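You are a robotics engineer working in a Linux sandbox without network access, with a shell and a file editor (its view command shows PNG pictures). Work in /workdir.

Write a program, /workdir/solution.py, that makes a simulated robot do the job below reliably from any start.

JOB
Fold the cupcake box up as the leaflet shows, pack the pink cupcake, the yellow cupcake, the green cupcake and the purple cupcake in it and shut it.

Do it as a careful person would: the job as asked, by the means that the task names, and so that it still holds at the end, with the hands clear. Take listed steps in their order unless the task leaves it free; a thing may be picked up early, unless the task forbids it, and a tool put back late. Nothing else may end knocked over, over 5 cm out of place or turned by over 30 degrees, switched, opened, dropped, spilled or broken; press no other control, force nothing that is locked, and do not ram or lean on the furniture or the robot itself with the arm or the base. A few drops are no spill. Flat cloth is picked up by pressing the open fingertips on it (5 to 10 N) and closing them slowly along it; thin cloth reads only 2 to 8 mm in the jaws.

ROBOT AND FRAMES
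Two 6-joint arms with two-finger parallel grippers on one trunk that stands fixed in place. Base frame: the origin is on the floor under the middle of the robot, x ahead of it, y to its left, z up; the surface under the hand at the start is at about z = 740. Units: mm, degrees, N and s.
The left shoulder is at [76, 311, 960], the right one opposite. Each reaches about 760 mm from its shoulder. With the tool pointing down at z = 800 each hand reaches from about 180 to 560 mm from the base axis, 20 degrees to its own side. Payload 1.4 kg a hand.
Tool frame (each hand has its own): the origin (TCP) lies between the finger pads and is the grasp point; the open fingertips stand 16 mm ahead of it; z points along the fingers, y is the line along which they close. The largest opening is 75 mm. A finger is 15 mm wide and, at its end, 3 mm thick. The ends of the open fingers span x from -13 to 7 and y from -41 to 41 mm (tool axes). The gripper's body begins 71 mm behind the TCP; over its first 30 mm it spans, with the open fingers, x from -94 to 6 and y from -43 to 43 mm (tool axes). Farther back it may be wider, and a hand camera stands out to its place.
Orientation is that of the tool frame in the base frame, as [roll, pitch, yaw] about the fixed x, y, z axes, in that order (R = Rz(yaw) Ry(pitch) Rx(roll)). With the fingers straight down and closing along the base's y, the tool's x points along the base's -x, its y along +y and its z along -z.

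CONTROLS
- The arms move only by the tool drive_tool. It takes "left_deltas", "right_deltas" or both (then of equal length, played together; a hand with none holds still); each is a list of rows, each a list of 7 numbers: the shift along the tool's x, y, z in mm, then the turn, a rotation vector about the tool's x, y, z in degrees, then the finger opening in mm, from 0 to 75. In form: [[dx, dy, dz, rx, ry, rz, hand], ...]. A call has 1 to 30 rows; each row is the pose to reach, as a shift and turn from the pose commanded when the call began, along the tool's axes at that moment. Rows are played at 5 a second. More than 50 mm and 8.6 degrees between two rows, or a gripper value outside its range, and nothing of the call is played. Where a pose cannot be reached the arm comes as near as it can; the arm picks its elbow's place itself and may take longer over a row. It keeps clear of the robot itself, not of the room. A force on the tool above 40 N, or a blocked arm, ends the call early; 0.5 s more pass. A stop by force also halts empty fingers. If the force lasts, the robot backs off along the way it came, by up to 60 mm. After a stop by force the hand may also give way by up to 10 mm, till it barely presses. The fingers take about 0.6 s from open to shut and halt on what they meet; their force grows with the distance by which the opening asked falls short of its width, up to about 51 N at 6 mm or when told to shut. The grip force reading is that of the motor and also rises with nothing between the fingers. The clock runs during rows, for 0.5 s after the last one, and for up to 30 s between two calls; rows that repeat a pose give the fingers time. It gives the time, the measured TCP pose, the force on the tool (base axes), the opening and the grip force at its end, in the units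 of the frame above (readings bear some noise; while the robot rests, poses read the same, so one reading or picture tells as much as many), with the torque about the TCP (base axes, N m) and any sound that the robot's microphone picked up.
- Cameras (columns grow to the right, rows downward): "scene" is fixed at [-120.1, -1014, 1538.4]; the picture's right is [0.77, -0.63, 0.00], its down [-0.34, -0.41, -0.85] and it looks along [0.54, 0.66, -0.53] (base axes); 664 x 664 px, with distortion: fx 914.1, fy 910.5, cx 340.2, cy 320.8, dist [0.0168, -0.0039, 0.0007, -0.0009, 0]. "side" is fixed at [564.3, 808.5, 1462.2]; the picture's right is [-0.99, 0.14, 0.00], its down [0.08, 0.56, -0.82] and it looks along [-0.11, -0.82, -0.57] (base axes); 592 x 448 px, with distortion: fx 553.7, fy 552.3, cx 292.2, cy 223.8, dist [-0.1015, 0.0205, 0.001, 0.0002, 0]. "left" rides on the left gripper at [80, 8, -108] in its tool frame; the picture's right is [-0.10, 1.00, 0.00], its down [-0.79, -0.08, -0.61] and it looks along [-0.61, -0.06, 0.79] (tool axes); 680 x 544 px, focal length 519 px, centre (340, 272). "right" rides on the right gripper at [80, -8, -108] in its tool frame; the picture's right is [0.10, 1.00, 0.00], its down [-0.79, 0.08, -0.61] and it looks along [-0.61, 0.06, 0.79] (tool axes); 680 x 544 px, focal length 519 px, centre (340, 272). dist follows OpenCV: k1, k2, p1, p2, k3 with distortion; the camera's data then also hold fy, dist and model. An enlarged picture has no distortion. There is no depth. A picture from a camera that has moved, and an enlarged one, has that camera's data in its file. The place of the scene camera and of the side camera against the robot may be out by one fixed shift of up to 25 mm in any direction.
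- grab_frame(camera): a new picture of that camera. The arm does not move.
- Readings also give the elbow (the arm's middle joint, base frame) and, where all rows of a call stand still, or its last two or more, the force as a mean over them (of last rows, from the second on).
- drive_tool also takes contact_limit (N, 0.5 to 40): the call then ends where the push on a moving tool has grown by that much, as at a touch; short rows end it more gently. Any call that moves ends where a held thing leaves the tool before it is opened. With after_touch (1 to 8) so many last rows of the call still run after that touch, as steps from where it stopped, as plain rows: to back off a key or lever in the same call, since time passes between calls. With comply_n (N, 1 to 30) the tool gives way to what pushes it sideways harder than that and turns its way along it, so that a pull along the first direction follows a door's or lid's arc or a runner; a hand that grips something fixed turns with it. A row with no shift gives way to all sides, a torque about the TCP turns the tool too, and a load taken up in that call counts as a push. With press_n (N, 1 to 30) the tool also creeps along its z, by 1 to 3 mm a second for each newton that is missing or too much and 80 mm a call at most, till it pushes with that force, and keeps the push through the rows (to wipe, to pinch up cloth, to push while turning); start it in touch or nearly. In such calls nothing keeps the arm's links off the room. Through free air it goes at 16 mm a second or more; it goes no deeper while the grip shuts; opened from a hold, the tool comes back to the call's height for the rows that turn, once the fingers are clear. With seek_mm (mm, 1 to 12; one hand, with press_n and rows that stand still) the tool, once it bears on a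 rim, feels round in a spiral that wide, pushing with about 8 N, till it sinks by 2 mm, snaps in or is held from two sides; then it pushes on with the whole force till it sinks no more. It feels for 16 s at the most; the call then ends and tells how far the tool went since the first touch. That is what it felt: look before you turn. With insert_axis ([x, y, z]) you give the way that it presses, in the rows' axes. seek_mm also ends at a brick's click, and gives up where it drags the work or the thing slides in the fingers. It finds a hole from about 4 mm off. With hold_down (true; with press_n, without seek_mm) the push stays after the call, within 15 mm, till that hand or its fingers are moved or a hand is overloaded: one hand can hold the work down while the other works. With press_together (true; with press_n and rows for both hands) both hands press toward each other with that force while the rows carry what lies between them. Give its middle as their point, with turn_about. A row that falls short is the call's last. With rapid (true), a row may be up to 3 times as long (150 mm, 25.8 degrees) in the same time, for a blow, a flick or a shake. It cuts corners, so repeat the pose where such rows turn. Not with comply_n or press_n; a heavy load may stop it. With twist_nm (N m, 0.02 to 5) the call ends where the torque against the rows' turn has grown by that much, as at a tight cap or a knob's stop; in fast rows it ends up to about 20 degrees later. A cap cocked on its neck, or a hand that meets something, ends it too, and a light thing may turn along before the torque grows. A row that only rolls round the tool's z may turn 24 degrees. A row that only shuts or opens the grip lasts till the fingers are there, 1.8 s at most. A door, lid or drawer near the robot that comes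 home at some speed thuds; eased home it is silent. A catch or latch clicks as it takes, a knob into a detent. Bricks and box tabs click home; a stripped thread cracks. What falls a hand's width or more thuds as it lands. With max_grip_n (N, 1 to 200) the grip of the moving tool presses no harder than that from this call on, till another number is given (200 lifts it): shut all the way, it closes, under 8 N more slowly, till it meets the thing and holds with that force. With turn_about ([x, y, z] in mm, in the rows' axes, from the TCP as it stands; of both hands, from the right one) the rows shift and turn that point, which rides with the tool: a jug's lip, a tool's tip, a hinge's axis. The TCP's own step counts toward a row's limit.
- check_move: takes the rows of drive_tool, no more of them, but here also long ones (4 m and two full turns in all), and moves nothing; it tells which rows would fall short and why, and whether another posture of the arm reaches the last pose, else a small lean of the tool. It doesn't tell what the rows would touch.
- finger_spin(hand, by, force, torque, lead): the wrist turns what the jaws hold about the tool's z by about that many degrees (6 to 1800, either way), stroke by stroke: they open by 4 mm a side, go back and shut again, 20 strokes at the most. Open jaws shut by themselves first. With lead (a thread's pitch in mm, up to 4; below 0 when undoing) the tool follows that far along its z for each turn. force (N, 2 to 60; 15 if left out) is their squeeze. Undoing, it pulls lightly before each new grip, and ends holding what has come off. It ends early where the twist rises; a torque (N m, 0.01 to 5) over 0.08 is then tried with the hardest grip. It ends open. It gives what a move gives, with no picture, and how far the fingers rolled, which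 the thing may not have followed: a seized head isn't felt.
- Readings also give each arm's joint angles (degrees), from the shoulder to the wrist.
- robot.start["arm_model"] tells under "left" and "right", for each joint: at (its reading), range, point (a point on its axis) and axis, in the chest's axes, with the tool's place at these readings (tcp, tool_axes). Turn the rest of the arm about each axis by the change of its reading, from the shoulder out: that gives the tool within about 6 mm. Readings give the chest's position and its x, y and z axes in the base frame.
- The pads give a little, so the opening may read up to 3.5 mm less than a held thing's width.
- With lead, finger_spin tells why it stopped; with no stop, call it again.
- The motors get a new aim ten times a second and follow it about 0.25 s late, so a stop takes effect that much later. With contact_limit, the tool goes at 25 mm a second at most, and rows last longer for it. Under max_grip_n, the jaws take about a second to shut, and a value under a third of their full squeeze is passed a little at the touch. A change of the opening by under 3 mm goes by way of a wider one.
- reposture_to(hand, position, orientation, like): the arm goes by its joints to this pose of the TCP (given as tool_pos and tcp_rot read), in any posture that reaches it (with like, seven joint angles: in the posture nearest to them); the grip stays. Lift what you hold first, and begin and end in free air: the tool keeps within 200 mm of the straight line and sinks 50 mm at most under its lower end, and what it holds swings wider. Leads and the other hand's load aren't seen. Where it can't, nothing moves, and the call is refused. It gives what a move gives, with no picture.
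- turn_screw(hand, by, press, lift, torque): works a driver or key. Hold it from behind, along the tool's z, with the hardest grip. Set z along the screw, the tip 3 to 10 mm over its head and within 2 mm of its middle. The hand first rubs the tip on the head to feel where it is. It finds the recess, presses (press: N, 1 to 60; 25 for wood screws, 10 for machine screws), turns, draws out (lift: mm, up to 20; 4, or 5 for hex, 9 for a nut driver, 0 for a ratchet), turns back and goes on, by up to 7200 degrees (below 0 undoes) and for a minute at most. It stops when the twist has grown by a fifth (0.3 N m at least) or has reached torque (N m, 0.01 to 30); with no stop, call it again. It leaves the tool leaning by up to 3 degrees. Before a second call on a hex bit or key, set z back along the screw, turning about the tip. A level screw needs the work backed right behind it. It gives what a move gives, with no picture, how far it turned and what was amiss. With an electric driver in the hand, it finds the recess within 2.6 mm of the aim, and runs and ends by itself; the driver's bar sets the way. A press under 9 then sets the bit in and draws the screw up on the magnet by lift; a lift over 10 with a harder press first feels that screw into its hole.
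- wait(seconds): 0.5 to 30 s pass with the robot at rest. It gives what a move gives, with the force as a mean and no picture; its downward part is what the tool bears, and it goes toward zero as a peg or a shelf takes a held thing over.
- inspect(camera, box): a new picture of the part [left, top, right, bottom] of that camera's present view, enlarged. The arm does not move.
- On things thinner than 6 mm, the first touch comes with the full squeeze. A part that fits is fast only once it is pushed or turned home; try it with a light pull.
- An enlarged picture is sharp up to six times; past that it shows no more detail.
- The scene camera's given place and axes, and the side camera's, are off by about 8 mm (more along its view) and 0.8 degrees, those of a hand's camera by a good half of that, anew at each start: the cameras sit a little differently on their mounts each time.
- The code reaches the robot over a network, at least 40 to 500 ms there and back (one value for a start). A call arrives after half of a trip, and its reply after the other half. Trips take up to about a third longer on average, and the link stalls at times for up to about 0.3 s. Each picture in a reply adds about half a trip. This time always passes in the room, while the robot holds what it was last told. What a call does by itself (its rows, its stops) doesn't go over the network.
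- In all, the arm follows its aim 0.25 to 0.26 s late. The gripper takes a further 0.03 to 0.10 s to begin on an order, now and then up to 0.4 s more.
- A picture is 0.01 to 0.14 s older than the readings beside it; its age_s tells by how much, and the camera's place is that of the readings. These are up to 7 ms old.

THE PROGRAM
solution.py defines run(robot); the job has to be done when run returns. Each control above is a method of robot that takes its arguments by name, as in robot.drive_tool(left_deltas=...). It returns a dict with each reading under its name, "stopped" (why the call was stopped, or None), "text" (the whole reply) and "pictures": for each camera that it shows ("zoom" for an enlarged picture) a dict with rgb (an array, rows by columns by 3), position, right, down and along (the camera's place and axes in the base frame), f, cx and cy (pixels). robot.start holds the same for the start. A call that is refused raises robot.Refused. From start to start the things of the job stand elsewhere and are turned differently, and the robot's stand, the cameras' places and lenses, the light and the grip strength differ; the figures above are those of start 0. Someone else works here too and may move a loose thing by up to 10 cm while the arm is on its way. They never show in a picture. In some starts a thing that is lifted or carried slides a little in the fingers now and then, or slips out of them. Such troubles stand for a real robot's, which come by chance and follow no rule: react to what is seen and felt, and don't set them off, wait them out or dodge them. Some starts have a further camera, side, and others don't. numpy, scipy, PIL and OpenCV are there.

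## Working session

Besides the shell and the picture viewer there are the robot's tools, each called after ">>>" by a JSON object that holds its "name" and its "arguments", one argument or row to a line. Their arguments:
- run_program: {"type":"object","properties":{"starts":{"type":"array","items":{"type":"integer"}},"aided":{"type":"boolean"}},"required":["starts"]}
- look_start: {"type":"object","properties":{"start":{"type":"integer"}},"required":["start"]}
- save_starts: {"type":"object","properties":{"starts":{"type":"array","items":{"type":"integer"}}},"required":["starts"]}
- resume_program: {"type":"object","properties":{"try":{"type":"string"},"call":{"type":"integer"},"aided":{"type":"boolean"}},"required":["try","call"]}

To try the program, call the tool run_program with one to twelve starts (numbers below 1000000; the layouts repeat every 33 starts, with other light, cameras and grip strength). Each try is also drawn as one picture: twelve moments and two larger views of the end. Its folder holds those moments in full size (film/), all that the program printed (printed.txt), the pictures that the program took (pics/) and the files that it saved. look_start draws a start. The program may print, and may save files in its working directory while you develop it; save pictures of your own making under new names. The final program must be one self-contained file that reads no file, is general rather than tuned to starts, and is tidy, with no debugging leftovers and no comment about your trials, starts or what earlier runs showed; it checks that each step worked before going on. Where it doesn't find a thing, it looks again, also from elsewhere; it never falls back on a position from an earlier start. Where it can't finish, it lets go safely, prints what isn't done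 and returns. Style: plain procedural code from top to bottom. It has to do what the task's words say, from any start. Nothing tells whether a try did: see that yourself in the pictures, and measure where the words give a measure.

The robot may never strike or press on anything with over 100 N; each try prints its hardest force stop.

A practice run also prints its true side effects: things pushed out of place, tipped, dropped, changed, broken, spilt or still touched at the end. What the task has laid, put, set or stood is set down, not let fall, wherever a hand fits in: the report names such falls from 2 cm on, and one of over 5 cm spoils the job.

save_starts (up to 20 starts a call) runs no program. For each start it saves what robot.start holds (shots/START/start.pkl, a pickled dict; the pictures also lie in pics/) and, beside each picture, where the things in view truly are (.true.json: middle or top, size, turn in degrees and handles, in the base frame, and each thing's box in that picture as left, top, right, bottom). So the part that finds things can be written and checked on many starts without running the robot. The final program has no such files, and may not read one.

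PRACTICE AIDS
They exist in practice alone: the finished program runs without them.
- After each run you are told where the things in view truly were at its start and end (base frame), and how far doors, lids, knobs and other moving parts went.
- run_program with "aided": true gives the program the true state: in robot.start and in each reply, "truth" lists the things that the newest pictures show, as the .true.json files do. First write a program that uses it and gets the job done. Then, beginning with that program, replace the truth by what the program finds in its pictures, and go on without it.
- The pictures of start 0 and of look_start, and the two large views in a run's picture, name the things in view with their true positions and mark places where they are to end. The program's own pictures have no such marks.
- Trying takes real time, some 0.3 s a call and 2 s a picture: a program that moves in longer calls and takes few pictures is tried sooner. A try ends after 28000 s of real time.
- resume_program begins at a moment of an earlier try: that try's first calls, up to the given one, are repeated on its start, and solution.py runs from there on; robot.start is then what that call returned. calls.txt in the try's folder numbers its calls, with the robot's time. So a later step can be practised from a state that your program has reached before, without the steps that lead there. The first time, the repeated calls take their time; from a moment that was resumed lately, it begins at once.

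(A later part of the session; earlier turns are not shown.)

```bash
cd /workdir && cat src/f_act.py
```

```text
# ---------------------------------------------------------------- motions at the box

GRIPS = [(slant, camera) for slant in (-22, -10, 5, 20, 35) for camera in (1, -1)]
LENGTH = {name: float(((panel["outline"] - panel["crease"]) @ panel["out"]).max()) for name, panel in PANELS.items()}


BOUNDS = {name: (panel["outline"].min(0) - UP * CARD / 2, panel["outline"].max(0) + UP * CARD / 2) for name, panel in PANELS.items()}
# Balls (tool x, y from the pad, z, radius) that cover a finger.
BLADE = np.array([[x, thick / 2, z, radius] for z, thick, radius in ((10, 4, 5), (0, 5, 5), (-10, 6, 5), (-20, 9, 6), (-31, 13, 7), (-44, 18, 9), (-60, 24, 12))
                  for x in np.linspace(6.5 - radius, z - 22.5 + 1.4 * radius, 2 + (10 - z) // 15)])


def box_state(move=np.eye(4), **changes):
    return move, {**BOX["angles"], **changes}


def clearance(motions, states, touched=(), phases=slice(None), cakes=()):
    """How far the hand keeps off the cakes and off the box in each of its states; the fingers may meet the touched panels."""
    T, opening = stacked([motion[phases] for motion in motions])[:2]
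    fingers = [(BLADE[:, :3] + Y * opening[..., None, None] / 2) * [1, side, 1] for side in (1, -1)]
    body = np.broadcast_to(HULL[:-1], opening.shape + HULL[:-1].shape)
    points = np.concatenate([body, *fingers], -2) @ np.swapaxes(T[..., :3, :3], -1, -2) + T[..., None, :3, 3]
    radii = np.r_[RADII[:len(HULL) - 1], BLADE[:, 3], BLADE[:, 3]]
    gaps = np.full(len(motions), 99.0)
    for cake in cakes:
        gaps = np.minimum(gaps, (np.linalg.norm(points - cake - UP * CAKE, axis=-1) - radii - CAKE).min((1, 2)))
    for move, angles in states:
        for name, (low, high) in BOUNDS.items():
            frame = move @ folded(name, angles)
            local = apply(inverse(frame), points)
            gap = np.linalg.norm(np.maximum(np.maximum(low - local, local - high), 0.0), axis=-1) - radii
            lying = frame[2, 2] > 0.98 and apply(frame, high)[2] < 15.0
            gaps = np.minimum(gaps, gap[..., :len(HULL) - 1 if lying or name in touched else None].min((1, 2)))
    return gaps


def clear_of(motions, *states_and_limits):
    """The motions that keep off the box, or else those that come nearest to it."""
    gaps = clearance(motions, *states_and_limits)
    log("   best gap %.0f" % gaps.max()) if gaps.max() < 0 else None
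    return [motion for motion, gap in zip(motions, gaps) if gap >= min(5.0, gaps.max() - 2.0)]


def crease_frame(name, along=0.0):
    """A frame on a panel's crease: x is the way out when the panel lies flat, z the way that it folds."""
    panel = PANELS[name]
    frame = pose(np.stack([panel["out"], -panel["axis"], UP], 1), panel["crease"] - panel["axis"] * along)
    return folded(panel["parent"], BOX["angles"]) @ frame


def framed(frame, motion):
    return [moved(frame, phase) for phase in motion]


def ray(angle):
    return X * cos(angle) + UP * sin(angle)


def finger_step(point, lean, grip, opening, force=NO_FORCE, finger=1):
    """A step, in a crease's frame, with the end of the outer (1) or inner (-1) finger's pad at the point.

    The tool leans outwards; grip gives its slant along the crease, towards its camera, and the camera's side."""
    back, (slant, camera) = ray(90.0 - lean), grip
    T = tool(point + back * 6.5 * abs(sin(slant)), -back * cos(slant) - Y * camera * sin(slant), Y * camera)
    sign = finger * np.sign(T[0, 1])
    return step(shift(-sign * opening / 2 * T[:3, 1]) @ T, opening, force, sign)


def rest_after(angle):
    """About where a crease springs back to after it was folded this far."""
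    return 0.56 * angle - 6.0


def fold_motion(length, angle, top, grip):
    """Slips a finger under a raised flap, pinches it and turns it about its crease."""
    lean = float(np.clip(70.0 - angle, 90.0 - top, 45.0))
    back, level = ray(90.0 - lean), 90.0 - lean
    clearance = np.clip(length * sin(angle) / 3.0 - 1.0, 1.5, 4.0)
    held = min(20.0, (length * sin(angle) - 3.0 * sin(lean) - clearance) / cos(lean) / cos(level - angle))

    def fork(a, opening, offset=NO_FORCE, force=0.0):
        point = length * ray(a) + 1.5 * ray(a - 90.0) - back * held * cos(level - a)
        return finger_step(point + offset, lean, grip, opening, -UP * force)

    def pinch(a, opening=0.0, force=0.0, lift=0.0):
        return finger_step((length - held) * ray(a) + opening / 2 * ray(a - 90.0) + UP * lift, 90.0 - a, grip, opening, -UP * force)

    rest = rest_after(top) + 10.0
    return [[fork(angle, 45.0, X * 22.0 + back * 40.0 + UP * 20.0), fork(angle, 45.0, X * 22.0 + UP * 10.0)],
            [fork(angle, 45.0, X * 22.0), fork(angle, 45.0, -X)],
            [fork(a, held * sin(level - a) + 1.0, force=f) for a, f in zip(np.linspace(angle, level, 3), (0.0, 2.0, 3.0))] + [pinch(level, force=3.0)],
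            [pinch(a, force=4.0) for a in np.linspace(level, top, 5)[1:]],
            [pinch((top + rest) / 2, force=1.0), pinch(rest), pinch(rest, 36.0), pinch(rest, 36.0, lift=50.0)]]


def fold_task(name, top):
    frame = crease_frame(name) @ shift(-X * 6.0)
    motions = [framed(frame, fold_motion(LENGTH[name], BOX["angles"][name], top, grip)) for grip in GRIPS[:8]]
    return [clear_of(motions, [box_state(**{name: 0.0})])]


def roll_motion(angle, grip):
    """The inner finger lifts the front wall and rolls the inner wall over the ears; then the jaws close on both walls."""
    def push(point, lean, opening, force=NO_FORCE):
        return finger_step(point + 3.0 * ray(-lean), lean, grip, opening, force, -1)

    def straddle(height, lean, opening, inside, force=NO_FORCE):
        return push(np.array([-inside - 3.0, 0.0, height]), lean, opening, force)

    def under(a, offset=NO_FORCE, force=0.0):
        return push(112.0 * ray(a) + 3.5 * ray(a - 90.0) - held * ray(40.0) + offset, 50.0, 0.0, force * ray(a + 90.0))

    held = min(22.0, (112.0 * sin(angle) - 8.0) / sin(40.0))
    rim = np.array([-3.0, 0.0, 55.0])
    raise_wall = [under(a, force=2.5) for a in np.linspace(angle, 40.0, 3)[1:]]
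    raise_wall += [push(92.0 * ray(a) + 1.5 * ray(a - 90.0), lean, opening, 2.5 * ray(a + 90.0))
                   for a, lean, opening in ((56.0, 46.0, 0.0), (73.0, 42.0, 0.0), (90.0, 42.0, 45.0))]
    roll = [push(rim + 38.0 * ray(a), lean, opening, 3.5 * ray(a + 90.0) - X)
            for a, lean, opening in ((120.0, 42.0, 50.0), (150.0, 42.0, 55.0), (178.0, 42.0, 60.0))]
    down = [straddle(48.0, 25.0, 46.0, 38.0, -UP * 3.0 - X * 2.0), straddle(35.0, 12.0, 42.0, 38.0, -UP * 3.0 - X * 2.0), straddle(13.0, 0.0, 42.0, 39.0, -UP * 2.0 - X * 2.0)]
    return [[under(angle, X * 25.0 + ray(40.0) * 40.0 + UP * 20.0)], [under(angle, X * 25.0), under(angle, -X * 2.0)], [],
            raise_wall + roll, [],
            down + [straddle(16.0, 0.0, 25.0, 23.5), straddle(22.0, 0.0, 15.0, 10.8)], [straddle(22.0, 0.0, 0.0, 3.3)],
            [straddle(12.0, 0.0, 0.0, 3.3, -UP * 12.0), straddle(12.0, 0.0, 0.0, 3.3)],
            [straddle(12.0, 0.0, 25.0, 15.8), straddle(15.0, 0.0, OPEN, 60.0), straddle(90.0, 0.0, OPEN, 60.0)]]


def roll_task():
    motions = [framed(crease_frame("front"), roll_motion(BOX["angles"]["front"], grip)) for grip in GRIPS[2:8]]
    return [motions, clear_of([motion for x in (-30, 0, 30) for y in (18, 28, 38) for motion in press_motions([x, y, CARD], -UP * 18.0, 0.35)], [box_state()])]


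def squeeze_motion(length, angle, top, grip):
    """Folds a standing wall over: the inner finger holds the floor down while the outer one closes on the wall and presses it."""
    inside = min(69.0 - length * cos(angle), 62.0)
    top = top if inside > length + 8.0 else min(top, 142.0)

    def thumb(lean, opening, offset=NO_FORCE, force=0.0):
        return finger_step(np.array([-inside, 0.0, CARD / 2]) + offset, -lean, grip, opening, -UP * force - X * 4.0 * (opening < 45.0), -1)

    def gap(a, lean):
        if a < 90.0 + lean:
            return (inside + length * cos(a)) * cos(lean) + length * sin(a) * sin(lean) + 1.5
        return (inside * sin(a) + 1.5 - 1.5 * cos(a)) / sin(a - lean)

    leans = {a: min(np.interp(a, [min(angle, 70.0), 112.0], [0.0, 35.0]), bearing([inside + 0.78 * length * cos(a), 0.78 * length * sin(a)]))
             for a in np.linspace(angle, top, 10)}
    return [[thumb(0.0, OPEN, X * 6.0 + UP * (length + 25.0)), thumb(0.0, OPEN, X * 6.0 + UP * 14.0)],
            [thumb(0.0, OPEN, UP * 8.0 - X * 2.0), thumb(0.0, OPEN), thumb(0.0, OPEN, force=18.0)], [],
            [thumb(lean, min(OPEN, gap(a, lean) - 1.5), force=18.0) for a, lean in leans.items()],
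            [thumb(35.0, 50.0, force=18.0), thumb(10.0, OPEN, force=12.0), thumb(5.0, OPEN), thumb(5.0, OPEN, X * 15.0 + UP * (length + 25.0))]]


def squeeze_task(name, top):
    motions = [framed(crease_frame(name), squeeze_motion(LENGTH[name], BOX["angles"][name], top, grip)) for grip in GRIPS[2:]]
    return [clear_of(motions, [box_state(**{name: 0.0})])]


def pinch_pose(point, way, slant, camera):
    """The tool reaching along way over a flat panel's edge, with its tips at the point and a finger on either face."""
    return tool(point, rot(UP * slant * camera) @ way, np.cross(UP, way) * camera)


def pinch_motion(poses, back=(), opening=40.0, aside=0.0):
    """Pinches a panel with the tool at the first pose, takes it through the rest and back, and lets go.

    While it is free, the panel's edge stands aside along the tool's y."""
    first, last = (T @ shift(Y * aside) for T in (poses[0], [*poses, *back][-1]))
    return [[step(first @ shift(-UP * 50.0), opening)], [step(first, opening)], [step(poses[0], 0.0)],
            [step(T, 0.0) for T in poses[1:]],
            [step(T, 0.0) for T in back] + [step(last, opening), step(last @ shift(-UP * 50.0), opening)]]


def wall_motion(wall, along, grip, moves, angles, undo=False):
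    """Takes a standing wall by its top, and the box through these moves with the wall at these angles."""
    poses = [M @ folded(wall, {**BOX["angles"], wall: a}) @ wall_pinch(wall, along, *grip) for M, a in zip(moves, angles)]
    aside = apply(inverse(poses[0]) @ folded(wall, BOX["angles"]), tip_of(wall_pinch(wall, along, *grip, 5.0)))[1]
    return pinch_motion(poses, poses[-2::-1] if undo else (), aside=aside)


def wall_pinch(name, along, slant, camera, depth=20.0):
    panel = PANELS[name]
    middle = panel["crease"] + UP * (3.3 if name == "front" else 0.0)
    return pinch_pose(middle + panel["out"] * (LENGTH[name] - depth) + np.abs(panel["axis"]) * along, -panel["out"], slant, camera)


def walls_to_hold():
    """The walls by which the box can be taken."""
    angles = BOX["angles"]
    return [name for name in ("left side", "right side") if 40.0 < angles[name] < 115.0] + ["front"] * (angles["inner"] > 70.0)


def wall_motions(walls, alongs, moves, unfold=0.0, undo=False):
    motions = []
    for wall in walls:
        angles = max(BOX["angles"][wall], 78.0) - np.linspace(0.0, unfold, len(moves))
        motions += clear_of([wall_motion(wall, along, grip, moves, angles, undo) for along in alongs for grip in GRIPS],
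                            [box_state()], [wall, "rim", "inner"] + ["left front ear", "right front ear"] * (wall == "front"), slice(3))
    return motions


def press_motions(point, force, along=0.0, leans=(14, 24, 34, 44)):
    """Ways to hold the card down at a point with the shut fingertips; the force leans by a share of the tool's lean."""
    motions = []
    for lean, way in [(0, 0)] + [(lean, way) for lean in leans for way in range(0, 360, 45)]:
        for roll in range(0, 360, 90):
            T = tool(point, -UP * cos(lean) - heading(way) * sin(lean), heading(way + roll))
            T = shift(UP * (np.abs(T[2, :2]) @ [6.5, 3.0])) @ T
            above = [step(shift(UP * height) @ T, 0.0) for height in (65.0, 35.0, 10.0)]
            push = force + heading(way) * force[2] * sin(lean * along)
            motions.append([above, [step(T, 0.0), step(T, 0.0, push)], [], [], [step(T, 0.0), above[0]]])
    return motions


def drag_motions(moves, points):
    """Ways to slide the flat card through these moves with the shut fingertips pressed on it at one of the points."""
    motions = []
    for point in np.column_stack([points, np.full(len(points), CARD)]):
        path = np.array([apply(move, point) for move in moves])
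        pulls = np.gradient(path, axis=0) * 4.0 * (len(path) - 1) / max(np.linalg.norm(np.diff(path, axis=0), axis=1).sum(), 10.0)
        if map_value("table", apply(place_pose(BOX["place"]), path)).min() > 12.0:
            for above, press, _, _, leave in press_motions(point, -UP * 7.0, leans=(16, 32)):
                work = [step(shift(spot - point) @ press[0][0], 0.0, pull - UP * 7.0) for spot, pull in zip(path, pulls)]
                motions.append([above, press, [], work, moved(shift(path[-1] - point), leave)])
    return motions


def rim_task(y, force):
    """Presses on the rolled wall's top, with the fingertips' long side across it."""
    motions = press_motions(np.array([0.0, y, 58.0]), -UP * force)
    return [[motion for motion in motions if abs(motion[1][0][0][1, 0]) > 0.7 and motion[1][0][0][2, 2] < -0.96]]


def hold_flat(name, tilts, sideways=0.0):
    """Ways to hold a flap on the table, clear of the rest of the box as it is tilted about the flap's crease."""
    panel = PANELS[name]
    point = panel["crease"] + panel["out"] * ((LENGTH[name] - 15.0)) + UP * CARD / 2
    return clear_of(press_motions(point, -UP * 17.0 - panel["out"] * sideways, 0.35),
                    [box_state(turn(panel["crease"], -panel["axis"] * a), **{name: a}) for a in tilts])


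def lift_motion(length, top, grip):
    """Lifts the edge of a flat part, length beyond the crease, by the friction of the shut tips pushing against it."""
    def at(angle, gap=0.0, height=0.0, push=0.0, down=0.0):
        return finger_step(ray(angle) * (length + 3.0 + gap) + UP * (height - 1.2), 4.0, grip, 0.0, -ray(angle) * push - UP * down)

    arc = [at(a, push=7.0) for a in np.linspace(0.0, top, 8)]
    leave = [at(top * 0.7, push=6.0), at(top * 0.35, push=4.0), at(top * 0.3), at(top * 0.3, 20.0), at(top * 0.3, 20.0, 40.0)]
    return [[at(0.0, 12.0, 50.0)], [at(0.0, 12.0), at(0.0, 12.0, down=4.0), at(0.0, push=9.0, down=4.0)], [], arc, leave]


def lever_task(name, top=45.0):
    """Breaks a side wall's crease: one hand holds the wall down, the other lifts the far edge of the flat card."""
    frame = crease_frame(name) @ turn(NO_FORCE, UP * 180.0)
    length = 2.0 * abs(PANELS[name]["crease"][0]) + LENGTH[name]
    return [[framed(frame, lift_motion(length, top, grip)) for grip in GRIPS[:8]],
            hold_flat(name, (top / 2, top), 3.0)]


def tilt_task(name, top):
    """Breaks a flap's crease: one hand holds the flap down, the other lifts the box by a standing wall."""
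    panel = PANELS[name]
    moves = [turn(panel["crease"], -panel["axis"] * a) for a in np.linspace(0.0, top, 6)]
    motions = wall_motions(walls_to_hold(), (-40, 40), moves, 0.7 * top * name.endswith("side"), True)
    return [motions, hold_flat(name, (0.0, top / 2, top))]


def ear_task(name, top):
    """One hand pinches an ear from above and turns it inwards, the other keeps the box from turning along."""
    panel, angle = PANELS[name], BOX["angles"][name]
    up = PANELS[panel["parent"]]["out"]
    motions = []
    for slant, camera in GRIPS[:8]:
        T = pinch_pose(panel["crease"] + panel["out"] * 42.0 + up * 4.0, -up, slant, camera)
        poses = [folded(name, {**BOX["angles"], name: a}) @ T for a in [*np.linspace(angle, top, 8), (top + 90.0) / 2, min(top, 90.0)]]
        motions.append(pinch_motion(poses[:8], poses[8:], 30.0))
    places = [(0, 190), (0, 270)] if "front" in name else [(0, -170), (0, 310), (-50 * up[0], -120)]
    return [motions, clear_of([motion for x, y in places for motion in press_motions([x, y, CARD], -UP * 10.0)], [box_state()])]


def raise_task(top):
    """Breaks the back wall's crease: one hand holds the tray down, the other lifts the lid by a wing."""
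    motions = []
    for wing, ahead in (("left wing", -1), ("right wing", 1)):
        for camera, slant in ((1, 35), (-1, 35), (1, 22), (-1, 22), (-ahead, 44)):
            poses = [folded(wing, {**BOX["angles"], "back": angle}) @ wall_pinch(wing, 15.0, slant * camera * ahead, camera)
                     for angle in [*np.linspace(BOX["angles"]["back"], top, 6), top * 0.7, rest_after(top)]]
            motions.append(pinch_motion(poses[:6], poses[6:], 30.0))
    return [motions, clear_of([motion for x in (-25, 25) for motion in press_motions([x, -10.0, CARD], -UP * 14.0, 0.35)], [box_state()])]


def lid_point(back, lid, radius, off=0.0):
    """A point off the lid's outer face, in the frame of the back wall's crease."""
    return LENGTH["back"] * ray(back) + radius * ray(back + lid) + (1.5 + off) * ray(back + lid - 90.0)


def lid_step(back, lid, radius, lean, grip, force=0.0, off=0.0):
    push = force * ray(back + lid + 90.0) - X * 0.5 * (30.0 < lid < 70.0)
    return finger_step(lid_point(back, lid, radius, off) + 3.0 * ray(-lean), lean, grip, 0.0, push, -1)


def bend_motion(back, lid, grip):
    """The shut fingers slip under the lid's end, stand the back wall up against the ears and break the lid's crease."""
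    def under(angle, offset=NO_FORCE, force=0.0):
        point = lid_point(angle, lid, LENGTH["lid"] + 1.5) + 7.0 * ray(-50.0) - held * ray(40.0) + offset
        return finger_step(point, 50.0, grip, 0.0, force * ray(angle + 90.0), -1)

    held = min(22.0, (lid_point(back, lid, LENGTH["lid"])[2] - 6.5) / sin(40.0))
    stand = [under(angle, force=0.8) for angle in np.linspace(back, max(back, 42.0 - lid), 3)[1:]]
    stand += [lid_step(*state, 130.0, 48.0, grip, force) for *state, force in ((65.0, lid, 1.0), (88.0, lid, 1.0), (90.0, 14.0, 2.3), (90.0, 26.0, 1.5))]
    leave = [lid_step(*state, 130.0, 50.0, grip, 0.0, off) for *state, off in ((70.0, 16.0, 0.0), (50.0, 10.0, 0.0), (40.0, 6.0, 15.0))]
    return [[under(back, X * 25.0 + ray(40.0) * 40.0 + UP * 30.0)], [under(back, X * 25.0), under(back, -X * 2.0)], [],
            stand, leave + [step(shift(X * 40.0 + UP * 40.0) @ leave[-1][0], 0.0)]]


def bend_task():
    angles = BOX["angles"]
    holds = [motion for x in (-40, -20, 20, 40) for y in (-30, -15, 0) for motion in press_motions([x, y, CARD], -UP * 16.0, 0.35)]
    return [[framed(crease_frame("back"), bend_motion(angles["back"], angles["lid"], grip)) for grip in GRIPS[:8]],
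            clear_of(holds, [box_state(back=90.0, lid=12.0)])]


def tuck_states(flap):
    """The lid's and its flap's angle while the flap is tucked in, and the force that the flap then takes."""
    states = [(61.0, flap), (63.0, (2.0 * flap + 108.0) / 3.0), (65.0, (flap + 216.0) / 3.0), (67.0, 108.0), (74.0, 106.0), (81.0, 104.0)]
    return [(lid, angle, min(5.0, (angle - flap) / 11.0)) for lid, angle in states]


def shut_motion(back, lid, flap, grip):
    """The shut fingers push the lid over; then one stays on it while the other backs the box up against the tucking hand."""
    def astride(angle, forward=0.0, down=1.2, behind=3.5, height=43.0):
        point = lid_point(90.0, angle, 55.0) + X * 2.0
        span = X * behind + UP * height - point
        return finger_step(point, bearing([span[0], -span[2]]), grip, np.linalg.norm(span), -X * forward - UP * down, -1)

    near = lid_step(back, lid, 130.0, 50.0, grip, off=25.0)
    over = [lid_step(max(back, 62.0), lid + 3.0, 110.0, 50.0, grip, 0.7), lid_step(max(back, 76.0), lid + 10.0, 80.0, 48.0, grip, 0.9),
            lid_step(90.0, max(lid + 10.0, 28.0), 65.0, 45.0, grip, 1.2), lid_step(90.0, max(lid, 56.0), 55.0, 20.0, grip, 1.5)]
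    return [[step(shift(X * 30.0 + UP * 50.0) @ near[0], 0.0)], [near, lid_step(back, lid, 130.0, 50.0, grip, off=4.0)],
            over + [astride(57.0, 0.8, 1.2, 16.0, 66.0), astride(58.0, 0.8, 1.2, 14.0), astride(58.0, 0.8)],
            [astride(angle, 0.8 + 0.6 * force * sin(angle + bent - 90.0)) for angle, bent, force in tuck_states(flap)] + [astride(83.0, 0.5, 4.0)],
            [astride(85.0, 0.0, 5.0, 15.0), astride(85.0, 0.0, 0.0, 15.0), step(shift(UP * 60.0) @ astride(85.0, behind=15.0)[0], OPEN)]]


def tuck_motion(flap, grip):
    """The shut fingers back the front wall up while the lid comes over, and then push the lid's flap in behind it."""
    def at(point, force=NO_FORCE):
        return finger_step(point + X * 3.0, 40.0, grip, 0.0, force, -1)

    def on_flap(lid, angle, force=0.0, off=0.0):
        root = X * (LENGTH["lid"] * sin(lid) - 163.0) + UP * (LENGTH["back"] + LENGTH["lid"] * cos(lid))
        return at(root + 30.0 * ray(90.0 - lid - angle) + (1.5 + off) * ray(180.0 - lid - angle), force * ray(-lid - angle))

    return [[at(X * 40.0 + UP * 100.0), at(X * 15.0 + UP * 42.0)], [at(X * 1.5 + UP * 42.0)],
            [at(X * 45.0 + UP * 50.0), at(X * 55.0 + UP * 150.0), on_flap(58.0, flap, off=18.0)],
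            [on_flap(*state) for state in tuck_states(flap)] + [at(X * 3.0 + UP * 70.0)],
            [at(X * 45.0 + UP * 110.0)]]


def shut_task():
    back, lid, flap = (BOX["angles"][name] for name in ("back", "lid", "flap"))
    return [[framed(crease_frame("back"), shut_motion(back, lid, flap, grip)) for grip in GRIPS[:8]],
            [framed(crease_frame("front"), tuck_motion(flap, grip)) for grip in GRIPS[:8]]]


# ---------------------------------------------------------------- carrying the motions out

def hold_still(robot, seconds):
    while seconds >= 0.5:
        robot.wait(seconds=min(seconds, 30.0))
        seconds -= 30.0


def make_way(robot, hand):
    if ARM[hand]["watches"] is None:
        park(robot, hand)


def perform(robot, task, hold=0.0, pace=0.5, early=False):
    """Does a task: the worker comes near, takes hold, works and leaves, while the helper, if any, holds the box down."""
    hand, (above, near, take, work, leave, *alone), *help = prepare(task)
    helper = OTHER[hand]
    make_way(robot, helper)
    if help:
        make_way(robot, hand)
        travel(robot, helper, help[0][0][0])
        drive(robot, helper, help[0][0][1:], 0.6)
        drive(robot, helper, help[0][1], 0.2); say("hold", helper)
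    travel(robot, hand, above[0])
    drive(robot, hand, above[1:], 0.6)
    drive(robot, hand, near, 0.18); say("near", hand)
    if take:
        drive(robot, hand, take, 0.2, rest=3); say("take", hand)
    drive_together(robot, {hand: work, helper: help[0][3]} if help and help[0][3] else {hand: work}, pace); say("work", hand, *[helper] * len(help))
    hold_still(robot, hold)
    if early:
        drive(robot, helper, help[0][4], 0.3)
    drive(robot, hand, leave, 0.5); say("left", hand)
    if help and not early:
        drive(robot, helper, help[0][4], 0.3)
    for steps in alone:
        make_way(robot, helper)
        drive(robot, hand, steps, 0.25, rest=5, max_grip_n=200 if steps is alone[-1] else 8); say("alone", hand)
    park(robot, hand)


def shut_lid(robot, task):
    hand, (above, near, over, follow, press), (beside, back_up, reach, tuck, away) = prepare(task)
    helper = OTHER[hand]
    make_way(robot, hand)
    travel(robot, helper, beside[0])
    drive(robot, helper, beside[1:] + back_up, 0.25); say("hold", helper)
    travel(robot, hand, above[0])
    drive(robot, hand, near + over, 0.22); say("over", hand)
    drive(robot, helper, reach, 0.4); say("reach", helper)
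    drive_together(robot, {hand: follow, helper: tuck}, 0.15); say("tuck", hand, helper)
    drive(robot, helper, away, 0.4)
    drive(robot, hand, press, 0.2); say("press", hand)


def carry_tasks(way):
    """Tasks that take the box some of this way, the best first: by a wall that stands, or else by pressing on the card."""
    here = BOX["place"]
    for share in (1.0, 0.7, 0.5, 0.3):
        for part in [way * share] + [way * share * [1, 1, 0]] * (not walls_to_hold() and np.linalg.norm(way[:2]) > 25.0):
            moves = [inverse(place_pose(here)) @ place_pose(here + part * t) for t in np.linspace(0, 1, 7)]
            if walls_to_hold():
                yield part, [wall_motions(walls_to_hold(), (-35, 35), moves)]
            elif abs(part[2]) < 3.0:
                yield part, [drag_motions(moves, [(0, 30)])]
            else:
                yield part, [drag_motions(moves, [(50, -110), (-50, -110), (0, -165)]), drag_motions(moves, [(50, 110), (-50, 110), (0, 200), (0, 275)])]


def carry(robot, goal, tolerance):
    """Slides the box to a place, in several goes if need be."""
    for _ in range(5):
        way = goal - BOX["place"]
        way[2] = wrap(way[2])
        if way_length(way, 0.0) < tolerance:
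            return
        for part, task in carry_tasks(way):
            if all(task) and best_way([stacked(motions) for motions in task], place_pose(BOX["place"]), SIDE)[0] > 2.0:
                break
        else:
            raise Trouble("the box cannot be moved that way")
        perform(robot, task, pace=0.5 if walls_to_hold() else 0.35)
        BOX["place"] = BOX["place"] + part; wanted = BOX["place"]
        look(robot); log("   carried", len(task), BOX["place"].round(), "for", wanted.round())
        tolerance += 30.0
```

```bash
cd /workdir && cat src/f_cake.py src/f_job.py src/f_k_look.py
```

```text
# ---------------------------------------------------------------- the cupcakes

SLOTS = [np.array([x, y, CARD]) for y in (39.0, -25.0) for x in (-32.0, 32.0)]
SLANTS = (0, 12, 24, 35, 44, 50, 53)
RELEASE = 54.0
WORK = np.array([400.0, -100.0, TABLE_Z])  # about where both arms reach the box


def packed(colour):
    return np.abs(apply(inverse(place_pose(BOX["place"])), CAKES[colour])[:2]).max() < 66.0


def cake_centre(slant):
    """Where in the tool's frame a cupcake is held: at the very tips if the hand must stretch for it."""
    return np.array([-3.0, 0.0, 6.0] if slant < 40 else [-5.0, 0.0, 14.0])


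def cake_motions(point, slant, opening):
    """Ways down to a cupcake that stands at the point, with the jaws level round its widest part."""
    motions = []
    for camera in map(heading, range(0, 360, 10)):
        T = tool(NO_FORCE, -camera * sin(slant) - UP * cos(slant), camera)
        T = shift(point + UP * (20.0 if slant < 40 else 24.0) - apply(T, cake_centre(slant))) @ T
        motions.append([[step(shift(UP * height) @ T, opening) for height in (50.0, 25.0, 0.0)]])
    return motions


def best_grasp(hand, point, slant, opening, others):
    """The margin and the tool pose that suit a cupcake at the point best, between the box and the others."""
    B = place_pose(BOX["place"])
    motions = cake_motions(apply(inverse(B), point), slant, opening)
    gaps = clearance(motions, [box_state()], cakes=[apply(inverse(B), other) for other in others])
    margins = np.minimum(ease(hand, stacked(motions), B, others)[0], 3.0 * gaps + 3.0)
    return margins.max(), B @ motions[margins.argmax()][0][-1][0]


def best_transfer(start, goal, others):
    """The margin, the hand and the slant for taking a cupcake from start to goal."""
    ways = [(min(best_grasp(hand, start, slant, OPEN, others)[0], best_grasp(hand, goal, slant, RELEASE, others)[0], 12.0), hand, slant)
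            for hand in SIDE for slant in SLANTS]
    return max(ways, key=lambda way: way[0] - 0.05 * way[2])


def cake_route(hand, start, end, others):
    """Tool poses that carry a cupcake low over the table, rising only to pass the box and the other cupcakes."""
    a, b = joints_at(hand, start), joints_at(hand, end)
    tops = np.vstack([apply(place_pose(BOX["place"]) @ folded(name, BOX["angles"]), points) for name, (points, _) in EDGES.items()]
                     + [other + UP * 2.0 * CAKE for other in others])
    radii, poses = np.r_[RADII[:len(HULL) - 1], CAKE][:, None], []
    for share in np.linspace(0.0, 1.0, 2 + int(np.abs((b - a) * [4, 3, 2, 1, 1, 1]).max() / 8.0)):
        T = ARM[hand]["base"] @ chain(hand, a + (b - a) * share)[0]
        balls = apply(T, np.vstack([HULL[:-1], cake_centre(0)]))[:, None]
        near = np.linalg.norm((tops - balls)[..., :2], axis=-1) < radii + 55.0
        poses.append(shift(UP * (np.where(near, tops[:, 2], TABLE_Z) + radii + 14.0 - balls[..., 2]).max()) @ T)
    return poses


def spot_cake(robot, colour):
    """Looks for a cupcake from the resting hands and the fixed cameras, and then with the hands aimed elsewhere."""
    for target in ([*CAKES.get(colour, X * 450.0)[:2], TABLE_Z], [450, 250, TABLE_Z], [450, -250, TABLE_Z], [600, 0, TABLE_Z], [300, 0, TABLE_Z]):
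        for hand in SIDE:
            park(robot, hand, np.array(target, float))
        spot = find_cake([grab(robot, camera) for camera in CAMERAS], colour)
        if spot is not None:
            CAKES[colour] = spot
            return
    raise Trouble("the %s cupcake is not to be seen" % colour)


def hover(robot, colour, goal, others):
    """Brings a hand over a cupcake till its camera shows it under the fingers. Returns the hand and its poses to pick and put."""
    for _ in range(4):
        margin, hand, slant = best_transfer(CAKES[colour], goal, others)
        log("   transfer", colour, CAKES[colour], goal, hand, slant, "margin %.0f" % margin)
        if margin < -4.5:
            raise Trouble("the %s cupcake is out of reach" % colour)
        pick = best_grasp(hand, CAKES[colour], slant, OPEN, others)[1]
        make_way(robot, OTHER[hand])
        travel(robot, hand, step(shift(UP * 60.0) @ pick, OPEN))
        spot = find_cake([grab(robot, hand)], colour)
        log("      seen", spot)
        if spot is None:
            spot_cake(robot, colour)
            continue
        miss, CAKES[colour] = spot - CAKES[colour], spot
        if slant > 40 and np.linalg.norm(miss) < 30.0:
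            miss = pick[:3, 1] * (miss @ pick[:3, 1])
        if np.linalg.norm(miss) < 12.0:
            return hand, shift(miss) @ pick, best_grasp(hand, goal, slant, RELEASE, others)[1]
    raise Trouble("the %s cupcake is not where it seems to be" % colour)


def set_down(robot, hand, put):
    drive(robot, hand, [step(shift(UP * 15.0) @ put, 0.0)], 0.3)
    drive(robot, hand, [step(put, 0.0, -UP * 2.0)], 0.12, rest=2); say("down", hand)
    drive(robot, hand, [step(put, 0.0), step(put, RELEASE)], rest=3)
    drive(robot, hand, [step(shift(UP * 70.0) @ put, RELEASE)], 0.3, max_grip_n=200)


def transfer(robot, colour, goal):
    """Picks a cupcake up and sets it down at the goal."""
    others = [spot for other, spot in CAKES.items() if other != colour]
    hand, pick, put = hover(robot, colour, goal, others)
    drive(robot, hand, [step(shift(UP * 45.0) @ pick, OPEN), step(pick, OPEN)], 0.3, rest=1); say("at", hand)
    drive(robot, hand, [step(pick, 0.0)], rest=8, max_grip_n=8); say("grip", hand)
    poses = cake_route(hand, pick, put, others)
    for part, pace in ((poses[:1], 0.3), (poses, 0.6)):
        if jaw_gap(hand) < 20.0:
            raise Trouble("the %s cupcake is not in the hand" % colour)
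        drive(robot, hand, [step(T, 0.0) for T in part], pace, rest=2); say("over", hand)
    if jaw_gap(hand) < 20.0:
        raise Trouble("the %s cupcake slipped from the hand" % colour)
    set_down(robot, hand, put)
    CAKES[colour] = goal


def suits_packing(places):
    """Whether, at each place, the tray is near the cupcakes' arm and the lid on the far side from them."""
    middle = np.mean([spot for colour, spot in CAKES.items() if not packed(colour)], axis=0)
    hand = "left" if middle[1] > 0 else "right"
    towards = np.degrees(np.arctan2(middle[1] - places[:, 1], middle[0] - places[:, 0]))
    return (np.abs(wrap(towards - places[:, 2] + 90.0)) < 80.0) & (np.linalg.norm(places[:, :2] - shoulder(hand)[:2], axis=1) < 530.0)


def spot_aside(colour):
    """A free spot for a cupcake, easy to reach and far from where the box is folded; None if it stands well enough."""
    def merit(points):
        reach = np.min([np.linalg.norm(points[..., :2] - shoulder(hand)[:2], axis=-1) for hand in SIDE], axis=0)
        return np.linalg.norm((points - WORK)[..., :2], axis=-1).clip(max=460.0) - 1.5 * np.maximum(reach - 520.0, 0.0)

    here, others = CAKES[colour], [spot for other, spot in CAKES.items() if other != colour]
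    spots = np.column_stack([MAP_POINTS[::5, ::5].reshape(-1, 2), np.full(MAP_POINTS[::5, ::5, 0].size, TABLE_Z)])
    crowd = np.vstack([apply(place_pose(BOX["place"]), box_points(BOX["angles"])), *others])
    free = (map_value("table", spots) > 45.0) & (map_value("tall", spots) > 70.0) & (spots[:, 0] > 230.0) & (spots[:, 1] * (here[1] - WORK[1]) > 0)
    spots = spots[free & (np.linalg.norm((spots[:, None] - crowd)[..., :2], axis=-1).min(1) > 78.0) & (merit(spots) > merit(here) + 60.0)]
    pick = max(best_grasp(hand, here, slant, OPEN, others)[0] for hand in SIDE for slant in SLANTS)
    for spot in spots[np.argsort(0.05 * np.linalg.norm(spots - here, axis=1) - merit(spots))][:120:4]:
        if best_transfer(here, spot, others)[0] > min(3.0, pick - 1.0):
            return spot
    return None


# ---------------------------------------------------------------- the first look round

def calibration_poses(hand, place, count=6):
    """Poses, far apart in the joints, from which a hand's camera sees much of the blank's outline."""
    B = place_pose(place)
    outline = apply(B, np.vstack([points for name, (points, _) in EDGES.items() if name not in ("base", "back", "lid")]))[::5]
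    poses = np.vstack([viewpoints(hand, apply(B, [0, y, 0]), d) for y in (-120, 0, 120, 240) for d in (300, 380, 480)])
    tips, balls = tip_of(poses), arm_balls(hand, joints_at(hand, poses))
    poses = poses[(tips[:, 2] > TABLE_Z + 110) & (tips[:, 1] * SIDE[hand] > -160) & (room_around(balls).min(-1) > 30.0)]
    C = poses @ ARM[hand]["mount"]
    local = np.einsum("nji,nkj->nki", C[:, :3, :3], outline[None] - C[:, None, :3, 3])
    u, v = (np.abs(local[..., 0]) / np.maximum(local[..., 2], 1.0), local[..., 1] / np.maximum(local[..., 2], 1.0))
    shown = (u < 0.61) & (v > -0.49) & (v < 0.24) & ~((v > -0.19) & (u > 0.22) & (u < 0.52 + v))
    merit = np.minimum(shown.mean(1), 0.6) - (tip_of(poses)[:, 2] - TABLE_Z) / 1000.0
    poses = poses[np.argsort(-merit)[:(merit > merit.max() - 0.2).sum()]]
    q, chosen = joint_angles(hand, poses), [0]
    while len(chosen) < count:
        chosen.append(int(np.linalg.norm((q[:, None] - q[chosen]) * [1, 1, 1, 1, 1, 0.5], axis=-1).min(1).argmax()))
    return poses[sorted(chosen, key=lambda i: q[i, 5])]


def sight_blank(view, place):
    """The camera's pose in the blank's frame, or None if the blank does not fit this view."""
    found = find_blank([view], place, 110.0, place[2] + np.arange(-10, 11, 2))[0]
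    fitted = dict(view)
    return inverse(place_pose(found)) @ fitted["C"] if fit_camera(fitted, found) else None


def spot_blank(robot):
    """Finds the flat blank, from other places if the first views do not show it. Returns the views."""
    views = []
    for target in (BOX["place"][:2], (450, -300), (450, 200), (600, 0)):
        for hand in SIDE:
            park(robot, hand, np.array([*target, TABLE_Z], float))
        views += [grab(robot, camera) for camera in CAMERAS]
        BOX["place"], fit = find_blank(views)
        log("blank", BOX["place"], "%.2f" % fit)
        if fit > 0.45:
            return views
    raise Trouble("the flat box is not to be seen")


def survey(robot):
    """Finds the blank, the table and the cupcakes, and uses the blank to learn how the arms and cameras truly stand."""
    BOX["place"], BOX["angles"] = WORK * [1, 1, 0], dict.fromkeys(CREASES, 0.0)
    first = [view_of(picture, camera) for camera, picture in CAMERAS.items() if camera not in ARM]
    for _ in range(3):
        views = spot_blank(robot)
        map_table(first + views, BOX["place"])
        sightings, tips = {}, {}
        for hand in SIDE:
            own = []
            for T in calibration_poses(hand, BOX["place"]):
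                travel(robot, hand, step(T, OPEN))
                own.append(grab(robot, hand))
            park(robot, hand)
            ARM[hand]["fingers"], tips[hand] = find_fingers(own)
            views += own
            for view in views:
                if view["camera"] == hand and tips[hand] is not None:
                    view["seen"] &= ~ARM[hand]["fingers"]
            sightings[hand] = [(view, C) for view in own for C in [sight_blank(view, BOX["place"])] if C is not None]
        log("sightings", [len(own) for own in sightings.values()])
        fixed = [view for view in views if view["camera"] not in ARM]
        again = [grab(robot, view["camera"]) for view in first]
        if way_length(find_blank(fixed)[0], find_blank(again)[0]) < 25.0 and min(map(len, sightings.values())) >= 3:
            break
    else:
        raise Trouble("the cameras could not be matched to the flat box")
    BOX["place"] = calibrate(sightings, tips, BOX["place"])
    for camera in {view["camera"] for view in first}:
        view = enlarge(robot, camera, surroundings(60.0))
        C = view and sight_blank(view, BOX["place"])
        log(camera, C is not None)
        if C is not None:
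            FIXED[camera] = place_pose(BOX["place"]) @ C @ inverse(view["given"])
    views += first + again
    for view in views:
        view["C"] = true_camera(view["camera"], view["given"])
    map_table(views, BOX["place"])
    for colour in FROSTING:
        spot = find_cake(views, colour)
        if spot is None:
            spot_cake(robot, colour)
        else:
            CAKES[colour] = spot
    map_table(views, BOX["place"])


# ---------------------------------------------------------------- the job

def let_go(robot):
    """Opens each hand that is at work and draws it back along its fingers."""
    for hand in SIDE:
        if ARM[hand]["watches"] is None:
            T, opening = tool_pose(hand), min(OPEN, jaw_gap(hand) + 14.0)
            try:
                drive(robot, hand, [step(T, opening)], rest=3, max_grip_n=200)
                drive(robot, hand, [step(raised(hand, T @ shift(-UP * 60.0), 0.0), opening)], 0.3)
            except Trouble as trouble:
                print("While letting go,", trouble)


def persist(robot, tries, done, act, *arguments):
    """Acts, and looks at the result, till it is as it should be."""
    BOX["shunned"] = []
    for _ in range(tries):
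        if done():
            return
        try:
            act(robot, *arguments)
        except Trouble as trouble:
            print("Trying again:", trouble); log("TROUBLE", trouble); say("state", "left", "right")
            BOX["shunned"].append(BOX["goal"])
            let_go(robot)
        look(robot)
    if not done():
        raise Trouble("it did not work in %d tries" % tries)


def bring(robot, make, *arguments, resting=((-60, 0, 0), (60, 0, 0)), then=(), suits=None):
    """Moves the box to where a task, and if it can be those that follow it, are easy. Returns the task."""
    log("==", make.__name__, arguments, "t%.0f" % D.get("t", 0))
    for _ in range(4):
        task = make(*arguments); began = _time.time()
        way = best_place([*then, task], np.array(resting), suits)
        if way is None and (then or suits):
            way = best_place([task], np.array(resting))
        log("   place", BOX["place"].round(), "->", way is not None and np.round(way).tolist(), "%.1fs" % (_time.time() - began))
        if way is None:
            raise Trouble("there is no room to work on the box")
        BOX["goal"] = way[-1] if way else BOX["place"]
        for goal in way:
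            carry(robot, goal, 5.0)
        task = make(*arguments)
        if not way or best_way([stacked(motions) for motions in task], place_pose(BOX["place"]), SIDE)[0] > 2.0:
            return task
    raise Trouble("the box does not go where it should")


def across(name, *distances):
    return [PANELS[name]["crease"] + PANELS[name]["out"] * distance for distance in distances]


def at_angle(angle, make, name, *arguments):
    """The task as it will be when this panel stands at the angle."""
    now, BOX["angles"][name] = BOX["angles"][name], angle
    task = make(name, *arguments)
    BOX["angles"][name] = now
    return task


def raise_flap(robot, name):
    """The next step in standing a flap up: its crease is broken, then it is folded up, then it is folded over."""
    angle, top = BOX["angles"][name], 95.0 if name == "flap" else 104.0
    over = 172.0 if name.endswith("wing") else 142.0
    if angle < 7.0:
        then = [at_angle(15.0, fold_task, name, top)]
        if set(walls_to_hold()) - {name}:
            tilt = 45.0 if name.endswith("side") else 55.0
            perform(robot, bring(robot, tilt_task, name, tilt, resting=across(name, 0, 30), then=then), 2.0, early=True)
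        else:
            perform(robot, bring(robot, lever_task, name, resting=across(name, 0, 30), then=then), 2.0, 0.25)
        expect(name, 13.0)
    elif angle < 45.0:
        perform(robot, bring(robot, fold_task, name, top, resting=across(name, -10, 10)), 0.0 if name == "flap" else 5.0)
        expect(name, 44.0 if name == "flap" else 58.0)
    else:
        then = [at_angle(80.0, squeeze_task, name, over)] * (over > 142.0 and angle < 72.0)
        perform(robot, bring(robot, squeeze_task, name, over, resting=across(name, -45, 0), then=then), 10.0, 0.3)
        expect(name, 98.0 if over > 142.0 and angle > 72.0 else 84.0)


def stand_up(robot, name, target, act=raise_flap):
    persist(robot, 7, lambda: BOX["angles"][name] >= target, act, name)


def turn_ear(robot, name):
    perform(robot, bring(robot, ear_task, name, 155.0), 10.0)
    expect(name, 92.0)


def roll_front(robot):
    """The next step in closing the front: its crease is broken, it is rolled over the ears, and its tabs are pressed home."""
    angles = BOX["angles"]
    if angles["front"] < 5.0:
        perform(robot, bring(robot, tilt_task, "front", 35.0, resting=across("front", 0, 30)), 2.0, early=True)
        expect("front", 9.0)
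    elif angles["front"] < 75.0:
        perform(robot, bring(robot, roll_task), 0.0, 0.3)
        for name, angle in (("front", 90.0), ("rim", 75.0), ("inner", 105.0)):
            expect(name, angle)
    else:
        perform(robot, bring(robot, rim_task, -76.0, 25.0), 1.0)
        BOX["latched"] = BOX["clicks"] > 0
        for name in ("front", "rim", "inner"):
            expect(name, 90.0)


def ready_lid(robot):
    """The next step in easing the lid: the back wall's crease is broken, and then the lid's."""
    if BOX["angles"]["back"] < 8.0:
        perform(robot, bring(robot, raise_task, 50.0), 2.0)
        expect("back", 15.0)
    else:
        perform(robot, bring(robot, bend_task), 3.0, 0.3)
        expect("back", 41.0)
        expect("lid", 10.0)


def pack(robot, colour):
    B = place_pose(BOX["place"])
    slots = [apply(B, slot) for slot in SLOTS]
    others = [spot for other, spot in CAKES.items() if other != colour]
    goal = next(slot for slot in slots if min(np.linalg.norm((slot - spot)[:2]) for spot in others) > 44.0)
    transfer(robot, colour, goal)


def close_lid(robot):
    if BOX["angles"]["lid"] < 80.0:
        shut_lid(robot, bring(robot, shut_task))
        for name, angle in (("back", 88.0), ("lid", 92.0), ("flap", 86.0)):
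            expect(name, angle)
    else:
        perform(robot, bring(robot, rim_task, -71.0, 8.0), 1.0)
        BOX["pressed"] = True


def move_aside(robot, colour):
    spot = spot_aside(colour); log("aside", colour, CAKES[colour], spot)
    if spot is not None:
        transfer(robot, colour, spot)
    BOX["aside"].add(colour)


def make_room(robot):
    for colour in sorted(CAKES, key=lambda colour: -CAKES[colour][1]):
        persist(robot, 4, lambda: colour in BOX["aside"], move_aside, colour)


def fold_sides(robot):
    first, second = sorted(("left side", "right side"), key=lambda name: cost_of(lever_task(name)))
    for name, target in ((first, 45.0), (second, 80.0), (first, 80.0)):
        stand_up(robot, name, target)


def fold_ears(robot):
    ears = [name for name in CREASES if name.endswith("ear")]
    while ears:
        ears.sort(key=lambda name: cost_of(ear_task(name, 155.0)))
        stand_up(robot, ears.pop(0), 86.0, turn_ear)


def fold_front(robot):
    persist(robot, 8, lambda: BOX.get("latched"), roll_front)


def fold_lid(robot):
    for name in sorted(("left wing", "right wing"), key=lambda name: cost_of(tilt_task(name, 55.0))):
        stand_up(robot, name, 92.0)
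    stand_up(robot, "flap", 35.0)
    persist(robot, 5, lambda: BOX["angles"]["back"] > 28.0, ready_lid)


def pack_cakes(robot):
    bring(robot, shut_task, suits=suits_packing)
    for colour in sorted(CAKES, key=lambda colour: np.linalg.norm(CAKES[colour][:2] - BOX["place"][:2])):
        persist(robot, 4, lambda: packed(colour), pack, colour)


def shut_box(robot):
    CAKES.clear()
    persist(robot, 4, lambda: BOX.get("pressed"), close_lid)


STAGES = [("find the box and the cupcakes", survey), ("make room", make_room), ("fold the sides up", fold_sides),
          ("turn the ears in", fold_ears), ("roll the front wall", fold_front), ("fold the lid's wings and flap", fold_lid),
          ("pack the cupcakes", pack_cakes), ("shut the box", shut_box)]


# ---------------------------------------------------------------- watching the box

def expect(name, angle):
    BOX["angles"][name] = angle


def surroundings(margin):
    points = apply(place_pose(BOX["place"]), box_points(BOX["angles"]))
    return np.vstack([points + way * margin for way in (X, Y, UP / 2, -X, -Y)])


def box_views(robot):
    for hand in SIDE:
        park(robot, hand)
    points = surroundings(50.0)
    views = [grab(robot, camera) if camera in ARM else enlarge(robot, camera, points) for camera in CAMERAS]
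    return [view for view in views if view is not None]
```

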